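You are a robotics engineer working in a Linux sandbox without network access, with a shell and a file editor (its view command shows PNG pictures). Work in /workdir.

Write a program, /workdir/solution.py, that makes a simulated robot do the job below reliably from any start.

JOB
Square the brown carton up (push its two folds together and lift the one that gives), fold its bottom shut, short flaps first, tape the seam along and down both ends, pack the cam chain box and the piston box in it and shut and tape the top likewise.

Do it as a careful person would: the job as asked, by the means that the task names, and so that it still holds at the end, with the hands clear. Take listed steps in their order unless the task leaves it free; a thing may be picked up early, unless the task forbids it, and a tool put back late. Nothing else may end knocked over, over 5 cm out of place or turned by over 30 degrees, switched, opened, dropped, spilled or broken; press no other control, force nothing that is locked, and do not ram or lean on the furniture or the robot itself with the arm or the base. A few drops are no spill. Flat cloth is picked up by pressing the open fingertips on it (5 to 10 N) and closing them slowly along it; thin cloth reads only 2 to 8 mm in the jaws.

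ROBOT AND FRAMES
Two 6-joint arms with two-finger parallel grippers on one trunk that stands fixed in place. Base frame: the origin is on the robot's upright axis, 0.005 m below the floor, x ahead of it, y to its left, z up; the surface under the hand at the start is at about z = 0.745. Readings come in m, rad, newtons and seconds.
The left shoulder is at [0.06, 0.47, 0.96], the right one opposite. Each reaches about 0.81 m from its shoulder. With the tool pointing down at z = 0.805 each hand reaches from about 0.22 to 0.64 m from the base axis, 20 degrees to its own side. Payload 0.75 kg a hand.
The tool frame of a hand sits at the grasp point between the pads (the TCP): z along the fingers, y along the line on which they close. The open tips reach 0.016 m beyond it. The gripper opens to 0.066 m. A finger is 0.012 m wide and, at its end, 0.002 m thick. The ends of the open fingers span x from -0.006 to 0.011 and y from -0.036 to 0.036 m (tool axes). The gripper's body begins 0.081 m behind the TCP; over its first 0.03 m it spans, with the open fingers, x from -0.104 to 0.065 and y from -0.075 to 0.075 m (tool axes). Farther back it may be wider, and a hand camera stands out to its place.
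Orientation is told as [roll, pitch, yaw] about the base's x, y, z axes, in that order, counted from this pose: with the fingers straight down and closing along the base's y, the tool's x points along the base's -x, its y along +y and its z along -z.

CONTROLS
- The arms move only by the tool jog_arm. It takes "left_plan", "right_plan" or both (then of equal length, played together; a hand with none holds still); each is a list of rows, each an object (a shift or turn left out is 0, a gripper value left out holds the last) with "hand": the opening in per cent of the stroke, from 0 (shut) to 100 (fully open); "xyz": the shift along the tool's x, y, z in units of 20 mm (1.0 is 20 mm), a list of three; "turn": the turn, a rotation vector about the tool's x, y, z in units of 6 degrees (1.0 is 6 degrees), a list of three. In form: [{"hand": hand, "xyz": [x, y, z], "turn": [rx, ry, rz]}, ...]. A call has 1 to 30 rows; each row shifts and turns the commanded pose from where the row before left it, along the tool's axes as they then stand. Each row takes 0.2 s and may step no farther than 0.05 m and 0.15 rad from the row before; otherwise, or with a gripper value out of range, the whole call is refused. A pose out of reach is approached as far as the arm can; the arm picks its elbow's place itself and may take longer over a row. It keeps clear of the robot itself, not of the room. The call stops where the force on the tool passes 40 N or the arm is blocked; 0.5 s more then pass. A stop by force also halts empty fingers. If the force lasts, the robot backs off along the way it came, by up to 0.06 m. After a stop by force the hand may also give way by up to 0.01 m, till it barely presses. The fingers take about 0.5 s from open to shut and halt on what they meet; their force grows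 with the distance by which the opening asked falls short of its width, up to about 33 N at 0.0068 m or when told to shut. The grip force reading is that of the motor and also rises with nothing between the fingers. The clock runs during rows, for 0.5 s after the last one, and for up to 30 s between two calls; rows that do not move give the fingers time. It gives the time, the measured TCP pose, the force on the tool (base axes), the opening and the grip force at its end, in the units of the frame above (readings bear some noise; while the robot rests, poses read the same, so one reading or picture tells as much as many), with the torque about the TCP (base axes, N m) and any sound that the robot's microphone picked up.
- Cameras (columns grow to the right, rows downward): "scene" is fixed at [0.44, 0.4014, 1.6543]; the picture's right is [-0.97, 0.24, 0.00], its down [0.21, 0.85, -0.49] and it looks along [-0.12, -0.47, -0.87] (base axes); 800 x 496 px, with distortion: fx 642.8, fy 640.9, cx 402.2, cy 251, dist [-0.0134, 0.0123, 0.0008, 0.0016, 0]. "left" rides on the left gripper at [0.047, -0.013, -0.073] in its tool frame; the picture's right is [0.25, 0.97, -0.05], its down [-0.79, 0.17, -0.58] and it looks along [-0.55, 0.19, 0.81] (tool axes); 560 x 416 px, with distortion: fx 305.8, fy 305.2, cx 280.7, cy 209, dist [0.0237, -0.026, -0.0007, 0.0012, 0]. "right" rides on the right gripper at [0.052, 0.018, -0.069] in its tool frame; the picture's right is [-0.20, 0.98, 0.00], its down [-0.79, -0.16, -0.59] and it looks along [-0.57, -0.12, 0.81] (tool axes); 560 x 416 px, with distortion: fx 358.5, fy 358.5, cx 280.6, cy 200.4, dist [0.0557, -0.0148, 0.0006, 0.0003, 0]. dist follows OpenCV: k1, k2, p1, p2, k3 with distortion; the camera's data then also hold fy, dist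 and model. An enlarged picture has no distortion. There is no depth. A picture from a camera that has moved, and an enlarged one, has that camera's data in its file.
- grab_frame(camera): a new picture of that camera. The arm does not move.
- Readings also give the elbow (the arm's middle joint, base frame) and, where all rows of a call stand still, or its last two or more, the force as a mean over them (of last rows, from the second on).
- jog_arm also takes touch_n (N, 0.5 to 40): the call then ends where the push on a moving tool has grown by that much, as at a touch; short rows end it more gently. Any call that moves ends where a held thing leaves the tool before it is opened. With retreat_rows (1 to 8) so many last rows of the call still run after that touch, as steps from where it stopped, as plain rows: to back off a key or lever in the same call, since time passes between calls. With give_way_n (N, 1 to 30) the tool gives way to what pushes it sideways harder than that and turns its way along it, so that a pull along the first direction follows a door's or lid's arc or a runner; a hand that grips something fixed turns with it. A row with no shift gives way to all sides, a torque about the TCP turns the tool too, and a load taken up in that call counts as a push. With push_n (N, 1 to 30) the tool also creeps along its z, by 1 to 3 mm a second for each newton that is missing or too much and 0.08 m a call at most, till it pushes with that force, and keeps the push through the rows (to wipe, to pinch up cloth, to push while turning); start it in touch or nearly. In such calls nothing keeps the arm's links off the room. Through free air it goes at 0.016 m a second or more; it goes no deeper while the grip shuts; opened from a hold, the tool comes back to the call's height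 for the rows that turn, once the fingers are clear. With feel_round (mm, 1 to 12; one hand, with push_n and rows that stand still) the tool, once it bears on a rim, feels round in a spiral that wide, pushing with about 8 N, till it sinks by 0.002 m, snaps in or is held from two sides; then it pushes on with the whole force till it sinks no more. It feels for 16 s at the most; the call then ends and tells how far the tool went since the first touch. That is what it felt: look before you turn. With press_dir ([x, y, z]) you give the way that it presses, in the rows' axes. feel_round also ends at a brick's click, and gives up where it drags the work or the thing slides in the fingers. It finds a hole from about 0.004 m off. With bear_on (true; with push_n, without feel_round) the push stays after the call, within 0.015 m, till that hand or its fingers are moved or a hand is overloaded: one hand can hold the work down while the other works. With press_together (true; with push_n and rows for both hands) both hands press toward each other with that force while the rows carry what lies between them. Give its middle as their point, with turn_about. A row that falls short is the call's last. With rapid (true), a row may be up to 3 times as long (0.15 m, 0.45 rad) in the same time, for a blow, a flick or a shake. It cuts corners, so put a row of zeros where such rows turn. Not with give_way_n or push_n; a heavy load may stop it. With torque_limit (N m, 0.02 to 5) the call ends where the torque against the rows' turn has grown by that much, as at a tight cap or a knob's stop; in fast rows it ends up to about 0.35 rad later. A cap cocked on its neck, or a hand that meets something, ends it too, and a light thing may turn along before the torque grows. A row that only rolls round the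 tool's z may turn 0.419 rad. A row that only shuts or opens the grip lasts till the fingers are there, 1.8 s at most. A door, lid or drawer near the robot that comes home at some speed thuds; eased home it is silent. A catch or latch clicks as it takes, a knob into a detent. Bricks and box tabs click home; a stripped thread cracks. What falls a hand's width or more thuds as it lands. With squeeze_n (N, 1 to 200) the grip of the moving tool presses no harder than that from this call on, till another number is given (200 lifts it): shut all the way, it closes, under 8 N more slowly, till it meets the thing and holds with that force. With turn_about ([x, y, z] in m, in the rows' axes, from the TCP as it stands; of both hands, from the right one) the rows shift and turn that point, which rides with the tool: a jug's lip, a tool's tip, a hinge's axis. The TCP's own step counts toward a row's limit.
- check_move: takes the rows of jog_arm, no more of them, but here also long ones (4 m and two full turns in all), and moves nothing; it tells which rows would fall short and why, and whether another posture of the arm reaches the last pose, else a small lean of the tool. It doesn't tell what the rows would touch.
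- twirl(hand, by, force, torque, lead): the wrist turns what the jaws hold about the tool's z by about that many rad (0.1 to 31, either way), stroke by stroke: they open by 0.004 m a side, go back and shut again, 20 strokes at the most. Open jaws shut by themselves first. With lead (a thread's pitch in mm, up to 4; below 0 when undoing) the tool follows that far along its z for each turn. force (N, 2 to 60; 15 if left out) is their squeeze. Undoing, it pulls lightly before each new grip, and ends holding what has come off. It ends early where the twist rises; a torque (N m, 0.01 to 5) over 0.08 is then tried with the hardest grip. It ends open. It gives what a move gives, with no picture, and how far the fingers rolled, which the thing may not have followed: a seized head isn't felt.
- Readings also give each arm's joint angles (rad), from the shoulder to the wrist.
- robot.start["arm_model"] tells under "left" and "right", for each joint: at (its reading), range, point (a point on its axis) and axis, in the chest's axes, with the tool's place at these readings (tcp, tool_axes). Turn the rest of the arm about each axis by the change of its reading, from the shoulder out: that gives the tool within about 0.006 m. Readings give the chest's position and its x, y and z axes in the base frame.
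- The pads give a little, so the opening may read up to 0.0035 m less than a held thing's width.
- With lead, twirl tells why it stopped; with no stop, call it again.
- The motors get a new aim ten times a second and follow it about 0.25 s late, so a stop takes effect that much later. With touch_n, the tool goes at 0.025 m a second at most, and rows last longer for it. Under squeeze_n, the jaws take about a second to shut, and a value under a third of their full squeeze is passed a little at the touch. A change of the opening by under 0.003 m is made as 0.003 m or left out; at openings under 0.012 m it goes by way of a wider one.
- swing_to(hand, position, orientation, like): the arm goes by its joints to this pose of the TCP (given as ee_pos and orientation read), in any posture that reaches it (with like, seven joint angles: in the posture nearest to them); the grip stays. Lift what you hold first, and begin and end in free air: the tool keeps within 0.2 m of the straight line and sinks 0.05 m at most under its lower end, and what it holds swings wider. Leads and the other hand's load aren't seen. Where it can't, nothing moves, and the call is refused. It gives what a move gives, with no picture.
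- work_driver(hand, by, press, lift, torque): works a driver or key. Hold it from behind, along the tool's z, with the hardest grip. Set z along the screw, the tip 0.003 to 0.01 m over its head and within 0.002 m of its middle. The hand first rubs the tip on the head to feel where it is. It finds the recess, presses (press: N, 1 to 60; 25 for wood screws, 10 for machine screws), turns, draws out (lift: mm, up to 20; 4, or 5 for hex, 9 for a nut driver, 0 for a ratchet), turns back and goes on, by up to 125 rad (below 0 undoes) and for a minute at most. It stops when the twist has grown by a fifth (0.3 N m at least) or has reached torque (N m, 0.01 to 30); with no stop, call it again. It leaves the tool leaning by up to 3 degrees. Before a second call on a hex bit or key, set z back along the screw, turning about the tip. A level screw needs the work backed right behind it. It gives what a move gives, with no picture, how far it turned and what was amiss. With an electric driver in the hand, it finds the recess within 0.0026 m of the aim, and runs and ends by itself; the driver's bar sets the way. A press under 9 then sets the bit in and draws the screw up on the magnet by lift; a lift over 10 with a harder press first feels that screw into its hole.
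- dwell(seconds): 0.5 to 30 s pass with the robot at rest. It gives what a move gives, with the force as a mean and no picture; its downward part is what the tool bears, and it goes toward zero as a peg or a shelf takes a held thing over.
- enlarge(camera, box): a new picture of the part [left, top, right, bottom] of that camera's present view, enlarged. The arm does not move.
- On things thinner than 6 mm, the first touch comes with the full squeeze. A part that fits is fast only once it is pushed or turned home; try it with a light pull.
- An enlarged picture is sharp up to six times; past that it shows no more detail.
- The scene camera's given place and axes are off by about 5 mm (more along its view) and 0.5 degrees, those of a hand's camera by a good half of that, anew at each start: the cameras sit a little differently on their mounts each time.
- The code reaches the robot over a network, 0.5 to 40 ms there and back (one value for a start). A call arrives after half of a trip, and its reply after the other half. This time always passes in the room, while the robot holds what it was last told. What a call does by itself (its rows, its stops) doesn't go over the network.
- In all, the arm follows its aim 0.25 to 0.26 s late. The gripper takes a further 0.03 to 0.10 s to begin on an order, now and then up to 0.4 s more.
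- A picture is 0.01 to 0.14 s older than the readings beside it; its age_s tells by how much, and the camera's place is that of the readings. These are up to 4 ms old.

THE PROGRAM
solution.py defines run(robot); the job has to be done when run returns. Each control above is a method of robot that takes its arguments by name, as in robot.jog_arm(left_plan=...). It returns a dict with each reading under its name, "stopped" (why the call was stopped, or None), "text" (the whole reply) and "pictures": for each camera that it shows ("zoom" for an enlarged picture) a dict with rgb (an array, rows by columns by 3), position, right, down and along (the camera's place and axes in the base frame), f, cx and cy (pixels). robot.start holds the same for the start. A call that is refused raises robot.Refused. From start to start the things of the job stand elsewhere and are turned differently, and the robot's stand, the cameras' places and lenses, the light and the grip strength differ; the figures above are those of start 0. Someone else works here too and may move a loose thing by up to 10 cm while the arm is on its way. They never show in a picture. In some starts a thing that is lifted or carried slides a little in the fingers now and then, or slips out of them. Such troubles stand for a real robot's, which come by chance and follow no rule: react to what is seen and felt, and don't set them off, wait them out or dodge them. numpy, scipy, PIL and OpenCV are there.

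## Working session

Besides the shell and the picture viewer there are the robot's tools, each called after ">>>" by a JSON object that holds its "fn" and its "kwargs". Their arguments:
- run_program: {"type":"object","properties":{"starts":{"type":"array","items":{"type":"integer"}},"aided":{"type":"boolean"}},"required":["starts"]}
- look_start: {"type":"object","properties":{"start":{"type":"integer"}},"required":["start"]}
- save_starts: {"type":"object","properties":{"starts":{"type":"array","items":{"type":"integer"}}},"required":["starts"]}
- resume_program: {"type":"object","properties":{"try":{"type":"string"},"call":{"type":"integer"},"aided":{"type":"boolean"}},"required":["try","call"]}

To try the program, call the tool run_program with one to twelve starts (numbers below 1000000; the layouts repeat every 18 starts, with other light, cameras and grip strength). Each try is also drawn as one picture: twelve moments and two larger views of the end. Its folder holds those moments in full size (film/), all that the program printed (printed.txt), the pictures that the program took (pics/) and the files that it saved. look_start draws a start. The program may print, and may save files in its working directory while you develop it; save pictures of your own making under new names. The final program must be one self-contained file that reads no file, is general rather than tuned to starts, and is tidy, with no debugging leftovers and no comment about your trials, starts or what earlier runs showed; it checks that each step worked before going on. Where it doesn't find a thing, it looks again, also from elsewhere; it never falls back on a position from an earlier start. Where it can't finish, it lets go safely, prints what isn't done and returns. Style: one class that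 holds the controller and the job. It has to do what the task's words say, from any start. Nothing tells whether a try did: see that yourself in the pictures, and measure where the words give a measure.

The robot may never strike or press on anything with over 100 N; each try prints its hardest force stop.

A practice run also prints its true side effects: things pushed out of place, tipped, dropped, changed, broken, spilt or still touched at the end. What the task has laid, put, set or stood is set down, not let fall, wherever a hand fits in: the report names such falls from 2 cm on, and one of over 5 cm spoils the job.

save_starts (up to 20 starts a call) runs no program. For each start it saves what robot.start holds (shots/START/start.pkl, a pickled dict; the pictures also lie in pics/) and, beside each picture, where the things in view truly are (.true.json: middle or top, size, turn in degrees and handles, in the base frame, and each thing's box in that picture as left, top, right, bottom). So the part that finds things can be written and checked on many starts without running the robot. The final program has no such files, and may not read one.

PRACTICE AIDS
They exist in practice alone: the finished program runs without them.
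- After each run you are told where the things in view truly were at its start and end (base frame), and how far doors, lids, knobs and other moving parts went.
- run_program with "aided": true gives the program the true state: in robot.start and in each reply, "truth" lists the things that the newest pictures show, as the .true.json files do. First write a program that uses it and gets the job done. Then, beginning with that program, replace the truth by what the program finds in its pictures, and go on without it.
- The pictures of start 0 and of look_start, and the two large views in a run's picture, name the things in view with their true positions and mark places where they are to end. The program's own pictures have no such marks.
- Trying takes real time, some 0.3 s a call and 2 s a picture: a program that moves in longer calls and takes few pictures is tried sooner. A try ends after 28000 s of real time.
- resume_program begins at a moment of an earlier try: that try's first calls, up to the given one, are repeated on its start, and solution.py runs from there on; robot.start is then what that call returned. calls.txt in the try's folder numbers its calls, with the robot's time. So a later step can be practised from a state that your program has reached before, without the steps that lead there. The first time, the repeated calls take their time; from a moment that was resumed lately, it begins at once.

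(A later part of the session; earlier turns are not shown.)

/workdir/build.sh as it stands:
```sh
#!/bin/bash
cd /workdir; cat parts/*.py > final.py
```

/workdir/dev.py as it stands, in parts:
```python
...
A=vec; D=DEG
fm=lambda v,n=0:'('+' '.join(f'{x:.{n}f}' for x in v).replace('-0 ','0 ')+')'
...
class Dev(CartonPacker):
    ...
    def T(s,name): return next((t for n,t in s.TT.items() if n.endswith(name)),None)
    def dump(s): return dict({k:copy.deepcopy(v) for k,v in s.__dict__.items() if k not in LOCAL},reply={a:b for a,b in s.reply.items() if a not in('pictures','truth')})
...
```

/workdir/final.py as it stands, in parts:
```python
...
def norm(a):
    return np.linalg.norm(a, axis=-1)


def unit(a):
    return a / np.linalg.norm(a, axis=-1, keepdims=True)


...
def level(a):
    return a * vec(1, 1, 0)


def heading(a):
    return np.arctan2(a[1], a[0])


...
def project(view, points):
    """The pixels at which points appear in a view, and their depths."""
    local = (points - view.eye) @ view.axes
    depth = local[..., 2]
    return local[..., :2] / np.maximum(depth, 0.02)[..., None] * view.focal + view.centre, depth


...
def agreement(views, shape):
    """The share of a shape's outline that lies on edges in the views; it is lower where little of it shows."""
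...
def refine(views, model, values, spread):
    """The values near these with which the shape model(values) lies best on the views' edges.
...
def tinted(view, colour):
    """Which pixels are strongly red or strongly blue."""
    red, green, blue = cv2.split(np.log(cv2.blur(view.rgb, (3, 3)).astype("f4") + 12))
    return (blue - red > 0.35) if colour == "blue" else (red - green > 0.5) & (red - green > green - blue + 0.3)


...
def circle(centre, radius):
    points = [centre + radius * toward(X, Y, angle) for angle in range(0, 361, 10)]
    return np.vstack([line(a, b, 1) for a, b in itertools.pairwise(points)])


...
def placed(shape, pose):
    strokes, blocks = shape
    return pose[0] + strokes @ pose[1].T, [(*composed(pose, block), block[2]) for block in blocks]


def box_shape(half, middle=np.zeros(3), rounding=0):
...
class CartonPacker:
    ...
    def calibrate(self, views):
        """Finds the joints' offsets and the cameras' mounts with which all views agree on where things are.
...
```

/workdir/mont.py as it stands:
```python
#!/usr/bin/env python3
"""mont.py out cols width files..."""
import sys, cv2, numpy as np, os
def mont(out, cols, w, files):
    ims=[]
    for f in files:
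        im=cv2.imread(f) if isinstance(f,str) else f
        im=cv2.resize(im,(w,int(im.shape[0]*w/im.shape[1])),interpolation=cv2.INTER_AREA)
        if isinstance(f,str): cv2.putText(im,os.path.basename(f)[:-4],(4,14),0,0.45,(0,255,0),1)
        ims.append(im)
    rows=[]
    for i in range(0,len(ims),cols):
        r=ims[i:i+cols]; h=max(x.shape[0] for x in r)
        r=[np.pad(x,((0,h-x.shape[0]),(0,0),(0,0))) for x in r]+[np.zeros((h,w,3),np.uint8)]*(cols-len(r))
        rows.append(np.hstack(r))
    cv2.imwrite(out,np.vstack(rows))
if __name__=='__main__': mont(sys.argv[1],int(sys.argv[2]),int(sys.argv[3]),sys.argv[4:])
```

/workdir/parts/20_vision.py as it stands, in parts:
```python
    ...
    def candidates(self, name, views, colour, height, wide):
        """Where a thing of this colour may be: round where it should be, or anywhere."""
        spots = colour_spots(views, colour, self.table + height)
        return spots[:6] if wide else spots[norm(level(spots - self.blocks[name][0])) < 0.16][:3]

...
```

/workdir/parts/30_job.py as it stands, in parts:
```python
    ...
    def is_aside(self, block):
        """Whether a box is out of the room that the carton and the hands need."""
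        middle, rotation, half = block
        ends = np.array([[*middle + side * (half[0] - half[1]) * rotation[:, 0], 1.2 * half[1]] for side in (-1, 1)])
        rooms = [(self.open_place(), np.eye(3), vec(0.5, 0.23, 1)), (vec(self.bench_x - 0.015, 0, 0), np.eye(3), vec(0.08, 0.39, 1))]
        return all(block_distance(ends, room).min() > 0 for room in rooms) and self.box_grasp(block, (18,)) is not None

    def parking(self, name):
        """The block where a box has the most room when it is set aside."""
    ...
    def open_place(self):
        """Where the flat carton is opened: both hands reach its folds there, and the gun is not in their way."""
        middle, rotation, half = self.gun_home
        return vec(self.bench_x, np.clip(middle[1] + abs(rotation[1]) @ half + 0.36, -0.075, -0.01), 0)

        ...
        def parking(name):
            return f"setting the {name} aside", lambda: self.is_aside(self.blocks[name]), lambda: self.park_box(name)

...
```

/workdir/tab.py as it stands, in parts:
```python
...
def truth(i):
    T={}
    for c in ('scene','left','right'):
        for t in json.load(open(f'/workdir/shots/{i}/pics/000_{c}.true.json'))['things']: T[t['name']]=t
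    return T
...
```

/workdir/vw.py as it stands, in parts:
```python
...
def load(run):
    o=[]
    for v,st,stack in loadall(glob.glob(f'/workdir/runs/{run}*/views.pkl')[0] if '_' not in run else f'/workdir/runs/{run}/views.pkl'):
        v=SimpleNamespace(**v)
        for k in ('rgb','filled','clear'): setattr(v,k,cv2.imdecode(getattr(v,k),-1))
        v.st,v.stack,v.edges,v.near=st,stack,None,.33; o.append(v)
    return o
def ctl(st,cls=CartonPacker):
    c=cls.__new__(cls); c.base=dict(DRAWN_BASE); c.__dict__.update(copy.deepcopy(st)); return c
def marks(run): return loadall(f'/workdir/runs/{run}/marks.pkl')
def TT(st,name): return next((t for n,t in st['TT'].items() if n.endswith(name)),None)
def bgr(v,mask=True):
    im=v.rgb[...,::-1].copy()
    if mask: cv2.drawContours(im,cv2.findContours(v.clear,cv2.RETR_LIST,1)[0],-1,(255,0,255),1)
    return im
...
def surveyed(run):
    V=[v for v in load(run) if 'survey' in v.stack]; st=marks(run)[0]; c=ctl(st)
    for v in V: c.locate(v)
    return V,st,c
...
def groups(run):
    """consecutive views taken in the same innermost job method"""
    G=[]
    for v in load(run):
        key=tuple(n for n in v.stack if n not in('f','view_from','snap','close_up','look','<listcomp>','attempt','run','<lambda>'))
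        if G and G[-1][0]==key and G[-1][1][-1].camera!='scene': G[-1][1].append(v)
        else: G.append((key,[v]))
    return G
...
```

```bash
cd /workdir
python3 - <<'E'
from vw import *
ims=[]
V,st,c=surveyed('076_start0')
for v in V[:3]:
    im=bgr(v); 
    for p in project(v,c.taken)[0].astype(int): cv2.circle(im,p.tolist(),1,(0,255,0),-1)
    ims.append(im)
ims.append(cv2.imread('runs/076_start0/v00_fail.png'))
G=[g for k,g in groups('076_start1') if 'pick_box' in k and 'find' in k]
g=G[2]; c=ctl(g[0].st)
for v in g: im=bgr(v); im[tinted(v,'red')]=(0,255,0); ims.append(im)
print(c.candidates('cam chain box',g,'red',.027,False))
V=[v for v in load('076_start2')]; ims+=[bgr(V[-1]),bgr(V[4])]
mont('view/a.png',4,440,ims)
E
```

```text
[[0.365  0.075  0.7751]]
```

View /workdir/view/a.png

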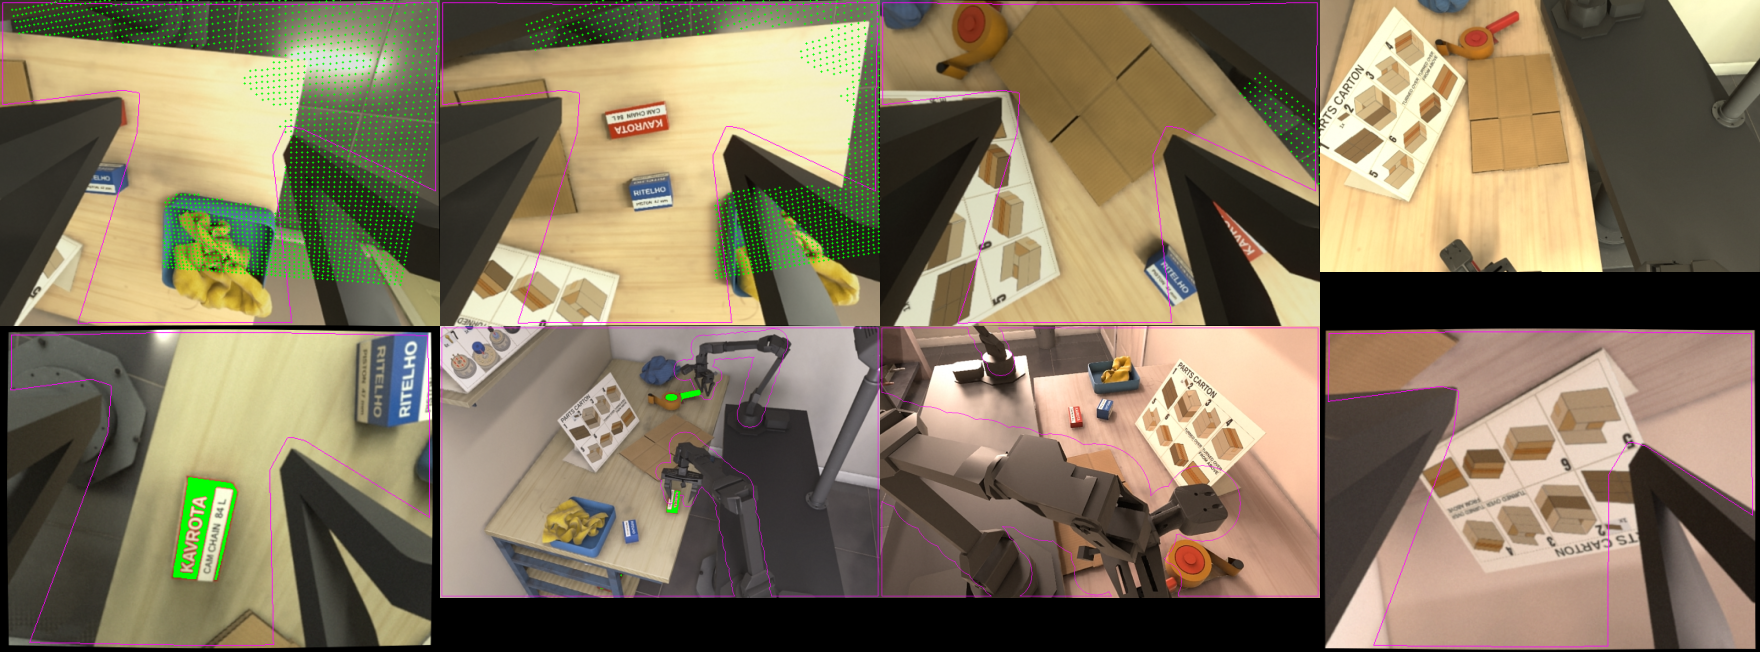

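```bash
cd /workdir && cat >> vw.py <<'E'
def stock(run):
    """calibrated survey of a run: controller, above, aslant, points (cached)"""
    V=[v for v in load(run) if 'survey' in v.stack]; V=V[:[v.camera for v in V].index('scene')+1]; c=ctl(V[-1].st,Dev); c.DRY=False; c.line=''
    top=[v for v in V if 'overview' in v.stack or v.camera=='scene']; rest=[v for v in V if not any(v is t for t in top)]; f=f'/tmp/cal_{run}.pkl'
    if not os.path.exists(f): P=c.calibrate(top+rest); pickle.dump((P,c.offset,c.base,c.mount,[(v.eye,v.axes) for v in V]),open(f,'wb'))
    P,c.offset,c.base,c.mount,E=pickle.load(open(f,'rb'))
    for v,e in zip(V,E): v.eye,v.axes=e
    return c,top,rest,P
E
python3 - <<'E'
from vw import *
M=marks('076_start0'); c=ctl(M[1]); print(c.blocks['piston box'][0],c.parking('cam chain box')[:2],[(t['centre'],t['yaw'],t['size']) for t in (TT(M[0],'tub'),)])
for run in ('076_start0','076_start1','076_start2','076_start3','075_start5'):
    c,top,rest,P=stock(run); t=c.T('leaflet'); c.table=c.T('piston box')['foot_top_z'][0]; a=(t['yaw']+90)*D
    H=P[(P[:,2]>c.table+.03)&(norm(P-t['centre'])<.27)]
    for tol in (.03,.01,.004): m=H.mean(0); n=np.linalg.svd(H-m)[2][2]; H=H[abs((H-m)@n)<tol]
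    n*=np.sign(n[0]); R=rot(Z*heading(n))@rot(Y*np.arcsin(-n[2])); o=A(*t['centre']); o=o+unit(level(n))*((m-o)@n)/norm(level(n))
    model=lambda x:placed(box_shape(A(.001,x[2],x[3]),A(0,x[0],x[1])),(o,R)); x=A(0,0,.21,.148)
    for k in (.008,.003): x=refine(top+rest,model,x,[k]*4)
    print(run,len(H),f'lean {np.arcsin(-n[2])/D:.1f} yaw {(heading(n)-a)/D:.1f}',fm(x*1e3),fm((o+R@A(0,*x[:2])-level(A(*t['centre']))-c.table*Z)@rot(Z*a)*1e3),f'{agreement(rest,model(x)):.2f}')
E
```

```text
[0.475  0.435  0.7704] (array([0.52  , 0.27  , 0.7588]), array([[ 0.4462,  0.8949,  0.    ],
       [-0.8949,  0.4462,  0.    ],
       [ 0.    ,  0.    ,  1.    ]])) [([0.65, 0.373, 0.777], -100.0, [0.216, 0.208, 0.063])]
076_start0 429 lean 29.9 yaw -0.2 (-9 4 211 150) (-24 -9 137) 0.99
076_start1 246 lean 30.1 yaw 0.5 (4 5 211 151) (-21 3 136) 0.99
076_start2 437 lean 30.2 yaw 0.2 (1 1 210 150) (-27 1 134) 0.97
076_start3 299 lean 29.4 yaw 0.0 (6 11 210 150) (-21 6 142) 0.99
075_start5 301 lean 29.9 yaw -0.4 (0 5 210 150) (-24 0 137) 0.97
```

```bash
cd /workdir && python3 - <<'E'
from vw import *
M=marks('076_start0'); c=ctl(M[1]); name='cam chain box'; half=c.blocks[name][2]; print(c.open_place())
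for x in np.arange(.28,.64,.03):
    print(f'{x:.2f}',''.join('#' if (norm(level(c.taken-A(x,y,0)))<.008).any() else str(sum(bool(c.is_aside((A(x,y,.76),rot(Z*(heading(A(x,y,0)-SHOULDER['left'])+t*D)),half+.008))) for t in (-40,0,40))) for y in np.arange(.15,.6,.015)))
E
```

```text
[ 0.395  -0.0338  0.    ]
0.28 00000000000000000012333#######
0.31 0000000000000000000###########
0.34 000000000000000000013#########
0.37 0000000000000000000133333#####
0.40 00000000000000000001333#######
0.43 0000000000000000000133333#####
0.46 0000000000000000000133333#####
0.49 000000000000000000123333######
0.52 000000001111111111333333######
0.55 0000000#########3333333#######
0.58 0000000#######################
0.61 0000000#######################
```

```bash
cd /workdir && ls && cat build.sh && cat solution.py && wc -l parts/* && cat parts/00_head.py parts/05_pictures.py
```

```text
__pycache__
bak
build.sh
ctl.py
design.py
dev.py
dry.py
ed.py
feas.py
final.py
fit.py
full.py
gauge.py
gauge2.py
gauge3.py
idf.py
idf2.py
job.py
kin.py
last.py
last.sh
lib.py
mont.py
parts
pics
runs
sfm.py
shots
solution.py
start0
t_find.py
t_geo.py
t_grip.py
t_grip0.py
t_survey.py
t_zone.py
tab.py
view
vw.py
#!/bin/bash
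cd /workdir; cat parts/*.py > final.py
import sys; sys.path.insert(0,'/workdir')
from dev import *
def run(robot): start(robot,giveup=6).run()
  232 parts/00_head.py
  257 parts/05_pictures.py
  249 parts/10_motion.py
  121 parts/15_cameras.py
  283 parts/20_vision.py
  546 parts/30_job.py
 1688 total
"""Squares up a flat carton, shuts and tapes its bottom, packs two boxes and shuts and tapes its top.

Lengths are in metres. A pose is a pair (position, rotation matrix) in the base frame. The carton's
level axes are u (along its seam, toward the robot's right) and v (across it, away from the robot).
A step that fails raises RuntimeError.
"""
import functools
import itertools
from types import SimpleNamespace

import cv2
import numpy as np
from scipy import sparse
from scipy.spatial.transform import Rotation

X, Y, Z = np.eye(3)
DEG = np.pi / 180
ORIGIN = np.zeros(3), np.eye(3)

# The robot
HANDS = ("left", "right")
SIDE = {"left": 1, "right": -1}
OTHER = {"left": "right", "right": "left"}
SHOULDER = {hand: np.array([0.06, 0.47 * SIDE[hand], 0.96]) for hand in HANDS}
DRAWN_BASE = {hand: (SHOULDER[hand], np.eye(3)) for hand in HANDS}  # as the readings have it
JOINT_SIGN = {"left": np.array([-1, 1, 1, -1, 1, -1]), "right": np.ones(6)}
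JOINT_LOW = np.array([-3.054, -1.815, 0.035, -3.054, -1.8326, -3.054])
JOINT_HIGH = np.array([3.054, 1.2217, 3.1067, 3.054, 2.199, 3.054])
UPPER_ARM = np.array([0.0595, 0, 0.3])
FOREARM = 0.3
WRIST_TO_TCP = 0.1997
JOINT_FRICTION = np.array([3.6, 10.8, 5.9, 3.5, 4.8, 5]) * 1e-3  # rad by which an unloaded joint stops short
LOAD_FRICTION = 0.2  # the share of its load that a joint loses to friction
JOINT_SAG = np.array([0, 3.5, 1.95, 9.7, 5.7, 8.6]) * 1e-3  # rad per N m of the arm's own weight
JOINT_STIFFNESS = np.array([123, 135, 200, 30, 68, 25])  # N m per rad
TOOL_DOWN = np.diag([-1.0, 1, -1])
FINGERTIP = np.array([0.003, 0, 0.016])
FINGER_CORNERS = np.array([(-5, -1, 18), (10, -1, 18), (-5, 4, 18), (10, 4, 18),
                           (-31, -2, -56), (29, -2, -56), (-31, 20, -56), (29, 20, -56)]) * 1e-3
DECK = (np.array([0, 0, 0.81]), np.eye(3), np.array([0.185, 0.6, 0.025]))

# What the self-calibration expects: the spread of the joints' offsets, of their play, of the arms' bases and the cameras' mounts
OFFSET_SPREAD = np.array([15, 12, 8, 50, 15, 30]) * 1e-3
PLAY_SPREAD = np.array([1, 1, 1.5, 3, 2, 3]) * 1e-3
BASE_SPREAD = np.repeat((0.0015, 0.004), 3)
MOUNT_SPREAD = {"left": (0.003, 0.005), "right": (0.003, 0.005), "scene": (0.01, 0.01)}
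SURVEY = {  # a camera's place, its roll in degrees and the sign of the wrist's bend: postures that tell the offsets apart
    "left": [(0.4, 0.1, 1.05, -90, 1), (0.2, 0.1, 0.95, 180, 1), (0.4, 0, 1.15, 90, 1), (0.2, 0.4, 1.05, 90, 1),
             (0.3, 0.3, 1.05, 90, 1), (0.3, 0.3, 1.05, -90, -1), (0.3, 0.3, 1.3, -90, -1)],
    "right": [(0.2, 0.1, 1.05, -90, 1), (0.4, -0.3, 1.15, 180, 1), (0.4, -0.4, 1.05, 180, 1), (0.2, -0.6, 0.95, 180, 1),
              (0.4, -0.4, 1.15, 0, 1), (0.2, 0.1, 1.05, -90, -1), (0.4, -0.4, 1.15, 0, -1)]}

TRIES = 4  # of each stage of the job
FOUND = 0.5  # the share of a thing's outline that must lie on edges in the pictures

# The carton, measured from the middle of its walls
HALF_LENGTH, HALF_WIDTH, HALF_HEIGHT = 0.1235, 0.0885, 0.0535
LONG_WALL, SHORT_WALL, FLAP = 0.24, 0.17, 0.086
CARD, FLAP_REACH = 0.0035, 0.137
HINGES = 0.0505, 0.047  # of the long flaps and of the short ones
BENCH_X = 0.34, 0.395  # how far ahead of the robot it is shut, at least and at most
MIDDLE_HEIGHT = {"lying": HALF_WIDTH, "bottom up": FLAP_REACH, "top up": HALF_HEIGHT}

# The tape gun, in its own axes: x from the handle to the nose, z up from the plate that it lies on
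GUN_HALF = np.array([0.1535, 0.0625, 0.029])
GUN_GRIP = np.array([-0.048, -0.0175, -0.003])
GUN_TOE = np.array([0.146, -0.058, -0.029])
GUN_IN_TOOL = np.diag([1.0, -1, -1])
ROLL = np.array([0.0365, 0.009, 0])
ROLLER = np.array([0.1412, -0.0505, 0])
ROLL_RADIUS, HUB_RADIUS, ROLLER_RADIUS, TAPE_HALF = 0.054, 0.0377, 0.012, 0.024
HANDLE, HANDLE_HALF = np.array([-0.088, -0.0175, -0.001]), np.array([0.0655, 0.011, 0.017])

# The other things: the boxes' sizes and colours, and the half sizes of the leaflet's face and how far it leans back
BOXES = {"cam chain box": (np.array([0.106, 0.05, 0.027]), "red"), "piston box": (np.array([0.072, 0.052, 0.05]), "blue")}
LEAFLET_HALF, LEAFLET_LEAN = np.array([0.001, 0.21, 0.141]), 20


# ---------------------------------------------------------------------------------- geometry
def vec(*values):
    return np.array(values, float)


def norm(a):
    return np.linalg.norm(a, axis=-1)


def unit(a):
    return a / np.linalg.norm(a, axis=-1, keepdims=True)


def rot(vector):
    """The rotation matrix of a rotation vector."""
    return cv2.Rodrigues(np.asarray(vector, float))[0]


def rotvec(matrix):
    return Rotation.from_matrix(matrix).as_rotvec()


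def wrap(angle):
    return (angle + np.pi) % (2 * np.pi) - np.pi


def level(a):
    return a * vec(1, 1, 0)


def heading(a):
    return np.arctan2(a[1], a[0])


def toward(a, b, degrees):
    """The direction a, turned by so many degrees toward the direction b at right angles to it."""
    return a * np.cos(degrees * DEG) + b * np.sin(degrees * DEG)


def frame(z, x):
    """The rotation with this z axis whose x axis is nearest to x."""
    z = unit(z)
    y = unit(np.cross(z, x))
    return np.column_stack([np.cross(y, z), y, z])


def tip_at(point, rotation):
    """The tool pose that has the fingertips at this point."""
    return point - rotation @ FINGERTIP, rotation


def composed(outer, inner):
    """A pose that is given in the axes of another, in the axes in which that one is given."""
    return outer[0] + outer[1] @ inner[0], outer[1] @ inner[1]


def nudged(pose, change):
    """The pose after a shift along its own axes and a turn about them, given as six numbers."""
    return composed(pose, (change[:3], rot(change[3:6])))


def shifted(pose, shift):
    return pose[0] + shift, pose[1]


def between(a, b, count):
    """So many evenly spaced poses after a, the last one being b."""
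    turn = rotvec(b[1] @ a[1].T)
    return [(a[0] + (b[0] - a[0]) * t, rot(turn * t) @ a[1]) for t in np.arange(1, count + 1) / count]


def steps_between(a, b, step, turn):
    return int(max(norm(b[0] - a[0]) / step, norm(rotvec(b[1] @ a[1].T)) / turn) - 1e-6) + 1


def block_distance(balls, block):
    """How far each ball (x, y, z, radius) is from a block (middle, rotation, half sizes)."""
    middle, rotation, half = block
    out = abs((balls[:, :3] - middle) @ rotation) - half
    return norm(np.maximum(out, 0)) + np.minimum(out.max(1), 0) - balls[:, 3]


# ---------------------------------------------------------------------------------- arm model
def chain(base, q):
    """The tool's pose, and a point and the axis of every joint, for an arm whose shoulder has the pose base."""
    shoulder, turn = base[0], base[1] @ rot(Z * q[0])
    upper = turn @ rot(Y * q[1])
    elbow = shoulder + upper @ UPPER_ARM
    fore = upper @ rot(Y * q[2])
    wrist = elbow + FOREARM * fore[:, 2]
    rolled = fore @ rot(Z * q[3])
    tool = rolled @ rot(Y * q[4]) @ rot(Z * q[5])
    points = np.array([shoulder, shoulder, elbow, wrist, wrist, wrist])
    axes = np.array([turn[:, 2], turn[:, 1], turn[:, 1], fore[:, 2], rolled[:, 1], tool[:, 2]])
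    return (wrist + WRIST_TO_TCP * tool[:, 2], tool), points, axes


def forward(base, q):
    return chain(base, q)[0]


def jacobian(base, q):
    (tcp, _), points, axes = chain(base, q)
    return np.hstack([np.cross(axes, tcp - points), axes]).T


def inverse(base, pose):
    """The joint angles that give this pose with the elbow up: one set for each way of the wrist."""
    wrist = (pose[0] - WRIST_TO_TCP * pose[1][:, 2] - base[0]) @ base[1]
    upper, crook = norm(UPPER_ARM), np.arctan2(UPPER_ARM[0], UPPER_ARM[2])
    cosine = (wrist @ wrist - upper ** 2 - FOREARM ** 2) / (2 * upper * FOREARM)
    if abs(cosine) > 0.99:
        return []
    bend = np.arccos(cosine)
    q1, q3 = heading(wrist), bend + crook
    q2 = np.arctan2(norm(wrist[:2]), wrist[2]) - np.arctan2(FOREARM * np.sin(bend), upper + FOREARM * cosine) - crook
    rest = (base[1] @ rot(Z * q1) @ rot(Y * (q2 + q3))).T @ pose[1]
    q4, q5, q6 = heading(rest[:, 2]), np.arccos(np.clip(rest[2, 2], -1, 1)), np.arctan2(rest[2, 1], -rest[2, 0])
    return [vec(q1, q2, q3, q4, q5, q6), vec(q1, q2, q3, wrap(q4 + np.pi), -q5, wrap(q6 + np.pi))]


def weight_torque(base, q):
    """The torque that the arm's own weight puts on each joint."""
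    (_, tool), points, axes = chain(base, q)
    shoulder, elbow, wrist = points[1:4]
    masses = vec(0, 0.8, 0.32, 0.41, 0.115, 0.6)
    places = np.array([shoulder, shoulder + 0.69 * (elbow - shoulder), elbow + 0.35 * (wrist - elbow),
                       elbow + 0.84 * (wrist - elbow), wrist + 0.047 * tool[:, 2], wrist + tool @ vec(-0.025, 0, 0.11)])
    moments = np.array([masses[j:] @ (places[j:] - points[j]) for j in range(6)])
    return (axes * np.cross(moments, -9.81 * Z)).sum(1)


def pressing(base, pose, force, point=FINGERTIP):
    """The aim with which the soft arm, held at this pose, presses with this force at a point of the tool."""
    give = np.zeros(6)
    for q in inverse(base, pose)[:1]:
        slope = jacobian(base, q)
        give = slope @ (slope.T @ np.r_[force, np.cross(pose[1] @ point, force)] / JOINT_STIFFNESS)
    return pose[0] + give[:3], rot(give[3:]) @ pose[1]


def gripper_balls(opening):
    """Balls (x, y, z, radius) in the tool's axes that cover the gripper and its cameras."""
    finger = [(-0.001, 0.001, 0.014, 0.002), (0.007, 0.001, 0.014, 0.002), (-0.003, 0.002, 0.003, 0.005),
              (0.007, 0.002, 0.003, 0.005), (-0.007, 0.004, -0.012, 0.007), (0.008, 0.004, -0.012, 0.007),
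              (-0.013, 0.006, -0.03, 0.009), (0.011, 0.006, -0.03, 0.009), (-0.019, 0.009, -0.052, 0.012),
              (0.017, 0.009, -0.052, 0.012), (0, 0.009, -0.07, 0.02)]
    balls = [(x, side * (opening / 2 + y), z, r) for side in (-1, 1) for x, y, z, r in finger]
    balls += [(x, y, -0.096, 0.016) for x in (-0.008, 0.008) for y in np.linspace(-0.062, 0.062, 7)]
    balls += [(-0.02, 0, -0.108, 0.031), (-0.094, 0, -0.112, 0.031), (-0.06, 0, -0.125, 0.016),
              (0.05, -0.012, -0.071, 0.016), (0.05, 0.012, -0.071, 0.016), (0, 0, -0.15, 0.032), (0, 0, -0.2, 0.04)]
    return np.array(balls)


# ---------------------------------------------------------------------------------- pictures
def skew(a):
    return np.cross(np.eye(3), a[..., None, :])


def project(view, points):
    """The pixels at which points appear in a view, and their depths."""
    local = (points - view.eye) @ view.axes
    depth = local[..., 2]
    return local[..., :2] / np.maximum(depth, 0.02)[..., None] * view.focal + view.centre, depth


def rays(view, pixels):
    flat = (pixels - view.centre) / view.focal
    return unit(flat @ view.axes[:, :2].T + view.axes[:, 2])


def match_features(views):
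    """Points seen in three views or more: their rough places, and rows of (view, point, column, row)."""
    sift, pixels, looks = cv2.SIFT_create(2000, contrastThreshold=0.02), [], []
    for view in views:
        keys, look = sift.detectAndCompute(cv2.cvtColor(view.rgb, cv2.COLOR_RGB2GRAY), view.clear)
        pixels.append(np.array([key.pt for key in keys]).reshape(-1, 2) - 0.25)
        looks.append(np.sqrt(look / look.sum(1, keepdims=True)) if len(keys) > 2 else np.zeros((2, 128), "f4"))
    first = np.cumsum([0, *map(len, pixels)])
    links = [np.zeros((0, 2), int)]
    for (i, a), (j, b) in itertools.combinations(enumerate(views), 2):
        pairs = np.array([(best.queryIdx, best.trainIdx) for best, second in cv2.BFMatcher().knnMatch(looks[i], looks[j], k=2)
                          if best.distance < 0.75 * second.distance], int).reshape(-1, 2)
        ray_a, ray_b, base = rays(a, pixels[i][pairs[:, 0]]), rays(b, pixels[j][pairs[:, 1]]), b.eye - a.eye
        pairs = pairs[abs(np.cross(ray_a, ray_b) @ base) < 0.02 + 0.15 * norm(base)]
        if len(pairs) >= 14:
            flat_a, flat_b = (pixels[i][pairs[:, 0]] - a.centre) / a.focal, (pixels[j][pairs[:, 1]] - b.centre) / b.focal
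            agree = cv2.findEssentialMat(flat_a, flat_b, np.eye(3), cv2.RANSAC, 0.999, 0.003)[1]
            if agree is not None and agree.sum() >= 14:
                links.append(pairs[agree.ravel() > 0] + first[[i, j]])
    links = np.vstack(links)
    graph = sparse.coo_matrix((np.ones(len(links)), links.T), shape=(first[-1], first[-1]))
    track = sparse.csgraph.connected_components(graph, directed=False)[1]
    seen_in, pixels = np.repeat(np.arange(len(views)), np.diff(first)), np.vstack(pixels)
    points, sightings = [], []
    for label in np.flatnonzero(np.bincount(track) >= 3):
        members = np.flatnonzero(track == label)
        across = np.array([np.eye(3) - np.outer(ray, ray) for ray in (rays(views[seen_in[m]], pixels[m]) for m in members)])
        if len(set(seen_in[members])) == len(members) and np.linalg.eigvalsh(across.sum(0))[0] > 0.03:
            sightings += [(seen_in[m], len(points), *pixels[m]) for m in members]
            points.append(np.linalg.solve(across.sum(0), sum(part @ views[i].eye for part, i in zip(across, seen_in[members]))))
    return np.array(points), np.array(sightings)


def edge_distances(view):
    """For each of twelve directions, how far every pixel is from an edge that runs about that way."""
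    if view.edges is None:
        red, green, blue = cv2.split(np.log(view.rgb.astype("f4") + 12))
        layers = [cv2.GaussianBlur(layer, (0, 0), blur) for layer, blur in
                  (((red + green + blue) / 3, 0.8), (2.5 * (red - green), 1.2), (1.5 * (green - blue), 1.2))]
        slopes = np.array([cv2.Sobel(layer, -1, 1, 0) + 1j * cv2.Sobel(layer, -1, 0, 1) for layer in layers]) / 8
        slope = np.sqrt((slopes ** 2).sum(0)) * 1000
        weakest = max(12, 2.5 * np.median(abs(slope[view.clear > 0])))
        found = (cv2.Canny(slope.real.astype("i2"), slope.imag.astype("i2"), weakest, 2 * weakest, L2gradient=True) > 0) & (view.clear > 0)
        view.edges = np.array([cv2.distanceTransform(np.uint8(~found | (abs(np.cos(np.angle(slope) - way)) > 0.27)), cv2.DIST_L2, 3).clip(0, 999)
                               for way in np.arange(12) * np.pi / 12], "f2")
    return view.edges


def hidden(eye, points, blocks):
    """Which points lie behind one of the blocks."""
    behind = np.zeros(len(points), bool)
    for middle, rotation, half in blocks:
        start, ray = (eye - middle) @ rotation, (points - eye) @ rotation + 1e-12
        crossings = (np.multiply.outer((-1, 1), half - 0.0003)[:, None] - start) / ray
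        enters, leaves = crossings.min(0).max(1), crossings.max(0).min(1)
        behind |= (0 < enters) & (enters < np.minimum(leaves, 1))
    return behind


def lookup(layer, pixels):
    column, row = np.moveaxis(np.rint(np.clip(pixels, 0, vec(*layer.shape[1::-1]) - 1)).astype(int), -1, 0)
    return layer[row, column]


def sighted(view, shape):
    """Which strokes of a shape show in a view, and their directions, their weights and how far they may be off."""
    middles, ends, normals = shape[0].swapaxes(0, 1)
    pixels, depth = project(view, middles)
    run = 2 * (project(view, ends)[0] - pixels)
    shown = (depth > 0.03) & (abs(((normals - middles) * unit(middles - view.eye)).sum(1)) < 1)
    shown[shown] = ~hidden(view.eye, middles[shown], shape[1])
    return shown, heading(run.T)[shown], np.minimum(norm(run), 10)[shown], np.maximum(1, view.near / depth[shown])


def edge_gap(view, pixels, way):
    """How far strokes at these pixels are from an edge that runs their way, and whether the pixels are clear."""
    column, row = np.moveaxis(np.rint(np.clip(pixels, 0, vec(*view.clear.shape[::-1]) - 1)).astype(int), -1, 0)
    return edge_distances(view)[np.rint(way * 12 / np.pi).astype(int) % 12, row, column].astype("f4"), view.clear[row, column]


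def support(view, pixels, way, reach):
    """From 1 for a stroke on an edge to 0 for one that is so many pixels off, and whether its pixel is clear."""
    gap, clear = edge_gap(view, pixels, way)
    return np.maximum(1 - gap / reach, 0), clear


def agreement(views, shape):
    """The share of a shape's outline that lies on edges in the views; it is lower where little of it shows."""
    met = seen = 0
    for view in views:
        shown, way, weight, slack = sighted(view, shape)
        near, clear = support(view, project(view, shape[0][shown, 0])[0], way, 2.2 * slack)
        met, seen = met + weight @ (clear * (near > 0)), seen + weight @ clear
    return met / (seen + 40)


def linearised(views, model, values, spread):
    """For each view: the pixels of the strokes that show, how they move with each value, and what sighted tells of them."""
    shape = model(values)
    middles = np.array([shape[0][:, 0]] + [(model(values + step) if step.any() else shape)[0][:, 0] for step in np.diag(0.1 * spread)])
    for view in views:
        shown, way, weight, slack = sighted(view, shape)
        pixels = project(view, middles[:, shown])[0]
        yield view, pixels[0], (pixels[1:] - pixels[0]) / 0.1, way, weight * lookup(view.clear, pixels[0]), slack


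def refine(views, model, values, spread):
    """The values near these with which the shape model(values) lies best on the views' edges.

    A random search finds the right edges, and least squares then settle on them.
    """
    random, spread, change = np.random.default_rng(0), vec(*spread), np.zeros(len(values))
    for scale, reach in ((1, 10), (0.5, 6), (0.25, 3.5)):
        parts = list(linearised(views, model, values + change * spread, spread))
        mean, variance = np.zeros(len(values)), np.eye(len(values)) * scale ** 2
        for _ in range(4):
            tries = random.multivariate_normal(mean, variance, 120)
            score = sum(support(view, pixels + np.tensordot(tries, slope, 1), way, reach * slack)[0] @ weight
                        for view, pixels, slope, way, weight, slack in parts) - ((change + tries) ** 2).sum(1)
            best = tries[np.argsort(-score)[:15]]
            mean, variance = best.mean(0), 0.85 * (best - mean).T @ (best - mean) / len(best) + 0.15 * variance
        change += mean
    for reach in (2, 1.5, 1.2, 1.2):
        normal, pull = np.eye(len(values)), -change
        for view, pixels, slope, way, weight, slack in linearised(views, model, values + change * spread, spread):
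            across = np.c_[-np.sin(way), np.cos(way)]
            behind, gap, ahead = edge_gap(view, pixels + np.multiply.outer((-1.5, 0, 1.5), across), way)[0]
            trust = weight / 30 / slack ** 2 / (1 + (gap / reach / slack) ** 2) ** 2
            effect = (slope * across).sum(2)
            normal, pull = normal + effect * trust @ effect.T, pull + effect @ (trust * gap * np.sign(behind - ahead))
        change += np.linalg.solve(normal, pull)
    return values + change * spread


def sweep(views, model, seeds, reach, step, count):
    """The most promising values: each seed is shifted over a grid of its first two values, x and y."""
    shifts = np.arange(-reach, reach + 1e-6, step)
    grid = np.array(list(itertools.product(shifts, shifts, [0])))
    found = []
    for seed in seeds:
        shape, score = model(seed), 0
        for view in views:
            shown, way, weight, _ = sighted(view, shape)
            few = slice(None, None, len(way) // 80 + 1)
            pixels, depth = project(view, shape[0][shown, 0][few] + grid[:, None])
            near, clear = support(view, pixels, way[few], 2 + step * view.focal[0] / np.maximum(depth, 0.2))
            score = score + (clear * (near - 0.2)) @ weight[few] * few.step
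        found += [(score[k], vec(*(seed[:2] + grid[k, :2]), *seed[2:])) for k in np.argsort(-score)[:2]]
    return [values for _, values in sorted(found, key=lambda entry: -entry[0])[:count]]


def tinted(view, colour):
    """Which pixels are strongly red or strongly blue."""
    red, green, blue = cv2.split(np.log(cv2.blur(view.rgb, (3, 3)).astype("f4") + 12))
    return (blue - red > 0.35) if colour == "blue" else (red - green > 0.5) & (red - green > green - blue + 0.3)


def colour_spots(views, colour, height):
    """The places at this height where small patches of a colour show, the plainest first."""
    grid = np.stack(np.meshgrid(np.arange(0.12, 0.8, 0.005), np.arange(-0.9, 0.6, 0.005), [height], indexing="ij"), -1)[:, :, 0]
    met = seen = 0
    for view in views:
        pixels = project(view, grid)[0]
        met, seen = met + lookup(view.clear & tinted(view, colour), pixels), seen + lookup(view.clear, pixels)
    share = met / (seen + 0.5)
    contrast = cv2.GaussianBlur(share, (0, 0), 4) - cv2.GaussianBlur(share, (0, 0), 10)
    peaks = (contrast == cv2.dilate(contrast, np.ones((13, 13)))) & (contrast > 0.05)
    return grid[peaks][np.argsort(-contrast[peaks])]


# ---------------------------------------------------------------------------------- shapes
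# A shape is a pair: short strokes along a thing's outline, and the blocks that it is made of. A stroke is three
# points: its middle, its end and the tip of a normal. The longer the normal, the more exactly edge-on the surface
# must be seen for the stroke to show; sharp edges have none.
def line(a, b, count, weight=1, normal=np.zeros(3)):
    """Strokes from a to b; a weight below 1 shortens each."""
    return np.linspace(a, b, 2 * count + 1)[1::2, None] + np.array([np.zeros(3), (b - a) * weight / count / 2, normal])


def circle(centre, radius):
    points = [centre + radius * toward(X, Y, angle) for angle in range(0, 361, 10)]
    return np.vstack([line(a, b, 1) for a, b in itertools.pairwise(points)])


def joined(*shapes):
    return np.vstack([strokes for strokes, _ in shapes]), [block for _, blocks in shapes for block in blocks]


def cylinder_shape(centre, radius, half):
    ends, outward = (centre - half * Z, centre + half * Z), [toward(X, Y, angle) for angle in range(0, 360, 10)]
    sides = [line(*ends, 8, normal=out / np.sin(5 * DEG)) + radius * out for out in outward]
    blocks = [(centre, rot(Z * angle * DEG), vec(0.96 * radius, 0.26 * radius, half)) for angle in range(0, 180, 30)]
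    return np.vstack(sides + [circle(end, radius) for end in ends]), blocks


def placed(shape, pose):
    strokes, blocks = shape
    return pose[0] + strokes @ pose[1].T, [(*composed(pose, block), block[2]) for block in blocks]


def box_shape(half, middle=np.zeros(3), rounding=0):
    strokes = []
    for axis, a, b in itertools.product(range(3), (-1, 1), (-1, 1)):
        along, first, second = np.roll(np.diag([1, a, b]), axis, 1)
        ends = [middle + (half - rounding) * (end + first + second) for end in (-along, along)]
        outward = [toward(first, second, angle) for angle in (11, 34, 56, 79)] if rounding else [np.zeros(3)]
        strokes += [line(*ends, 10, normal=out / np.sin(11.5 * DEG)) + rounding * out for out in outward]
    return np.vstack(strokes), [(middle, np.eye(3), half - 0.4 * rounding)]


@functools.cache
def gun_shape():
    span = line(vec(0.093, 0.016, 0), vec(0.128, -0.051, 0), 12)
    band = np.vstack([span - TAPE_HALF * Z, span + TAPE_HALF * Z]), [(vec(0.107, -0.011, 0), rot(-Z * 62.5 * DEG), vec(0.051, 0.0005, TAPE_HALF))]
    corners = [vec(x, y, -0.027) for x, y in ((-0.01, 0.024), (-0.04, 0.023), (-0.04, -0.031), (0.096, -0.044), (0.135, -0.055))]
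    plate = np.vstack([line(a, b, 9) for a, b in itertools.pairwise(corners)]), [(vec(0.035, -0.005, -0.028), np.eye(3), vec(0.074, 0.026, 0.001))]
    return joined(box_shape(HANDLE_HALF, HANDLE, 0.006), cylinder_shape(ROLL, ROLL_RADIUS, TAPE_HALF), band, plate,
                  cylinder_shape(ROLLER, ROLLER_RADIUS, 0.025), (circle(ROLL + TAPE_HALF * Z, HUB_RADIUS), []))


def carton_shape(corner, folds):
    """The carton with its ends along z, this angle between its walls and each end's four flaps folded by these angles."""
    across = SHORT_WALL / 2 * toward(X, Y, corner)
    corners = [a * LONG_WALL / 2 * X + b * across for a, b in ((-1, -1), (1, -1), (1, 1), (-1, 1))]
    strokes, plates = [], []
    for a, b, hinge, pair in zip(corners, corners[1:] + corners[:1], HINGES * 2, np.transpose(folds)):
        along, half = unit(b - a), norm(b - a) / 2
        out = vec(along[1], -along[0], 0)
        plates.append(((a + b + CARD * out) / 2, np.c_[along, Z, out], vec(half, hinge, CARD / 2)))
        strokes += [line(point + CARD * out - hinge * Z, point + CARD * out + hinge * Z, 8) for point in (a, b)]
        for end, fold in zip((Z, -Z), pair):
            up, face = toward(end, -out, fold), toward(out, end, fold)
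            first, last = a + hinge * end + 0.002 * along, b + hinge * end - 0.002 * along
            lip = line(first, last, 16, np.interp(fold, (75, 85), (1, 0.01 if hinge == HINGES[0] else 1)))  # tape hides a seam
            rim = np.vstack([line(first, first + FLAP * up, 7), line(last, last + FLAP * up, 7), lip + FLAP * up])
            strokes += [rim, rim + CARD * face, line(first, last, 16, np.clip(fold / 45, 0.01, 1)) + CARD * unit(face + out)]
            plates.append(((first + last + FLAP * up + CARD * face) / 2, np.c_[along, up, face], vec(half - 0.002, FLAP / 2, CARD / 2)))
    return np.vstack(strokes), plates
```

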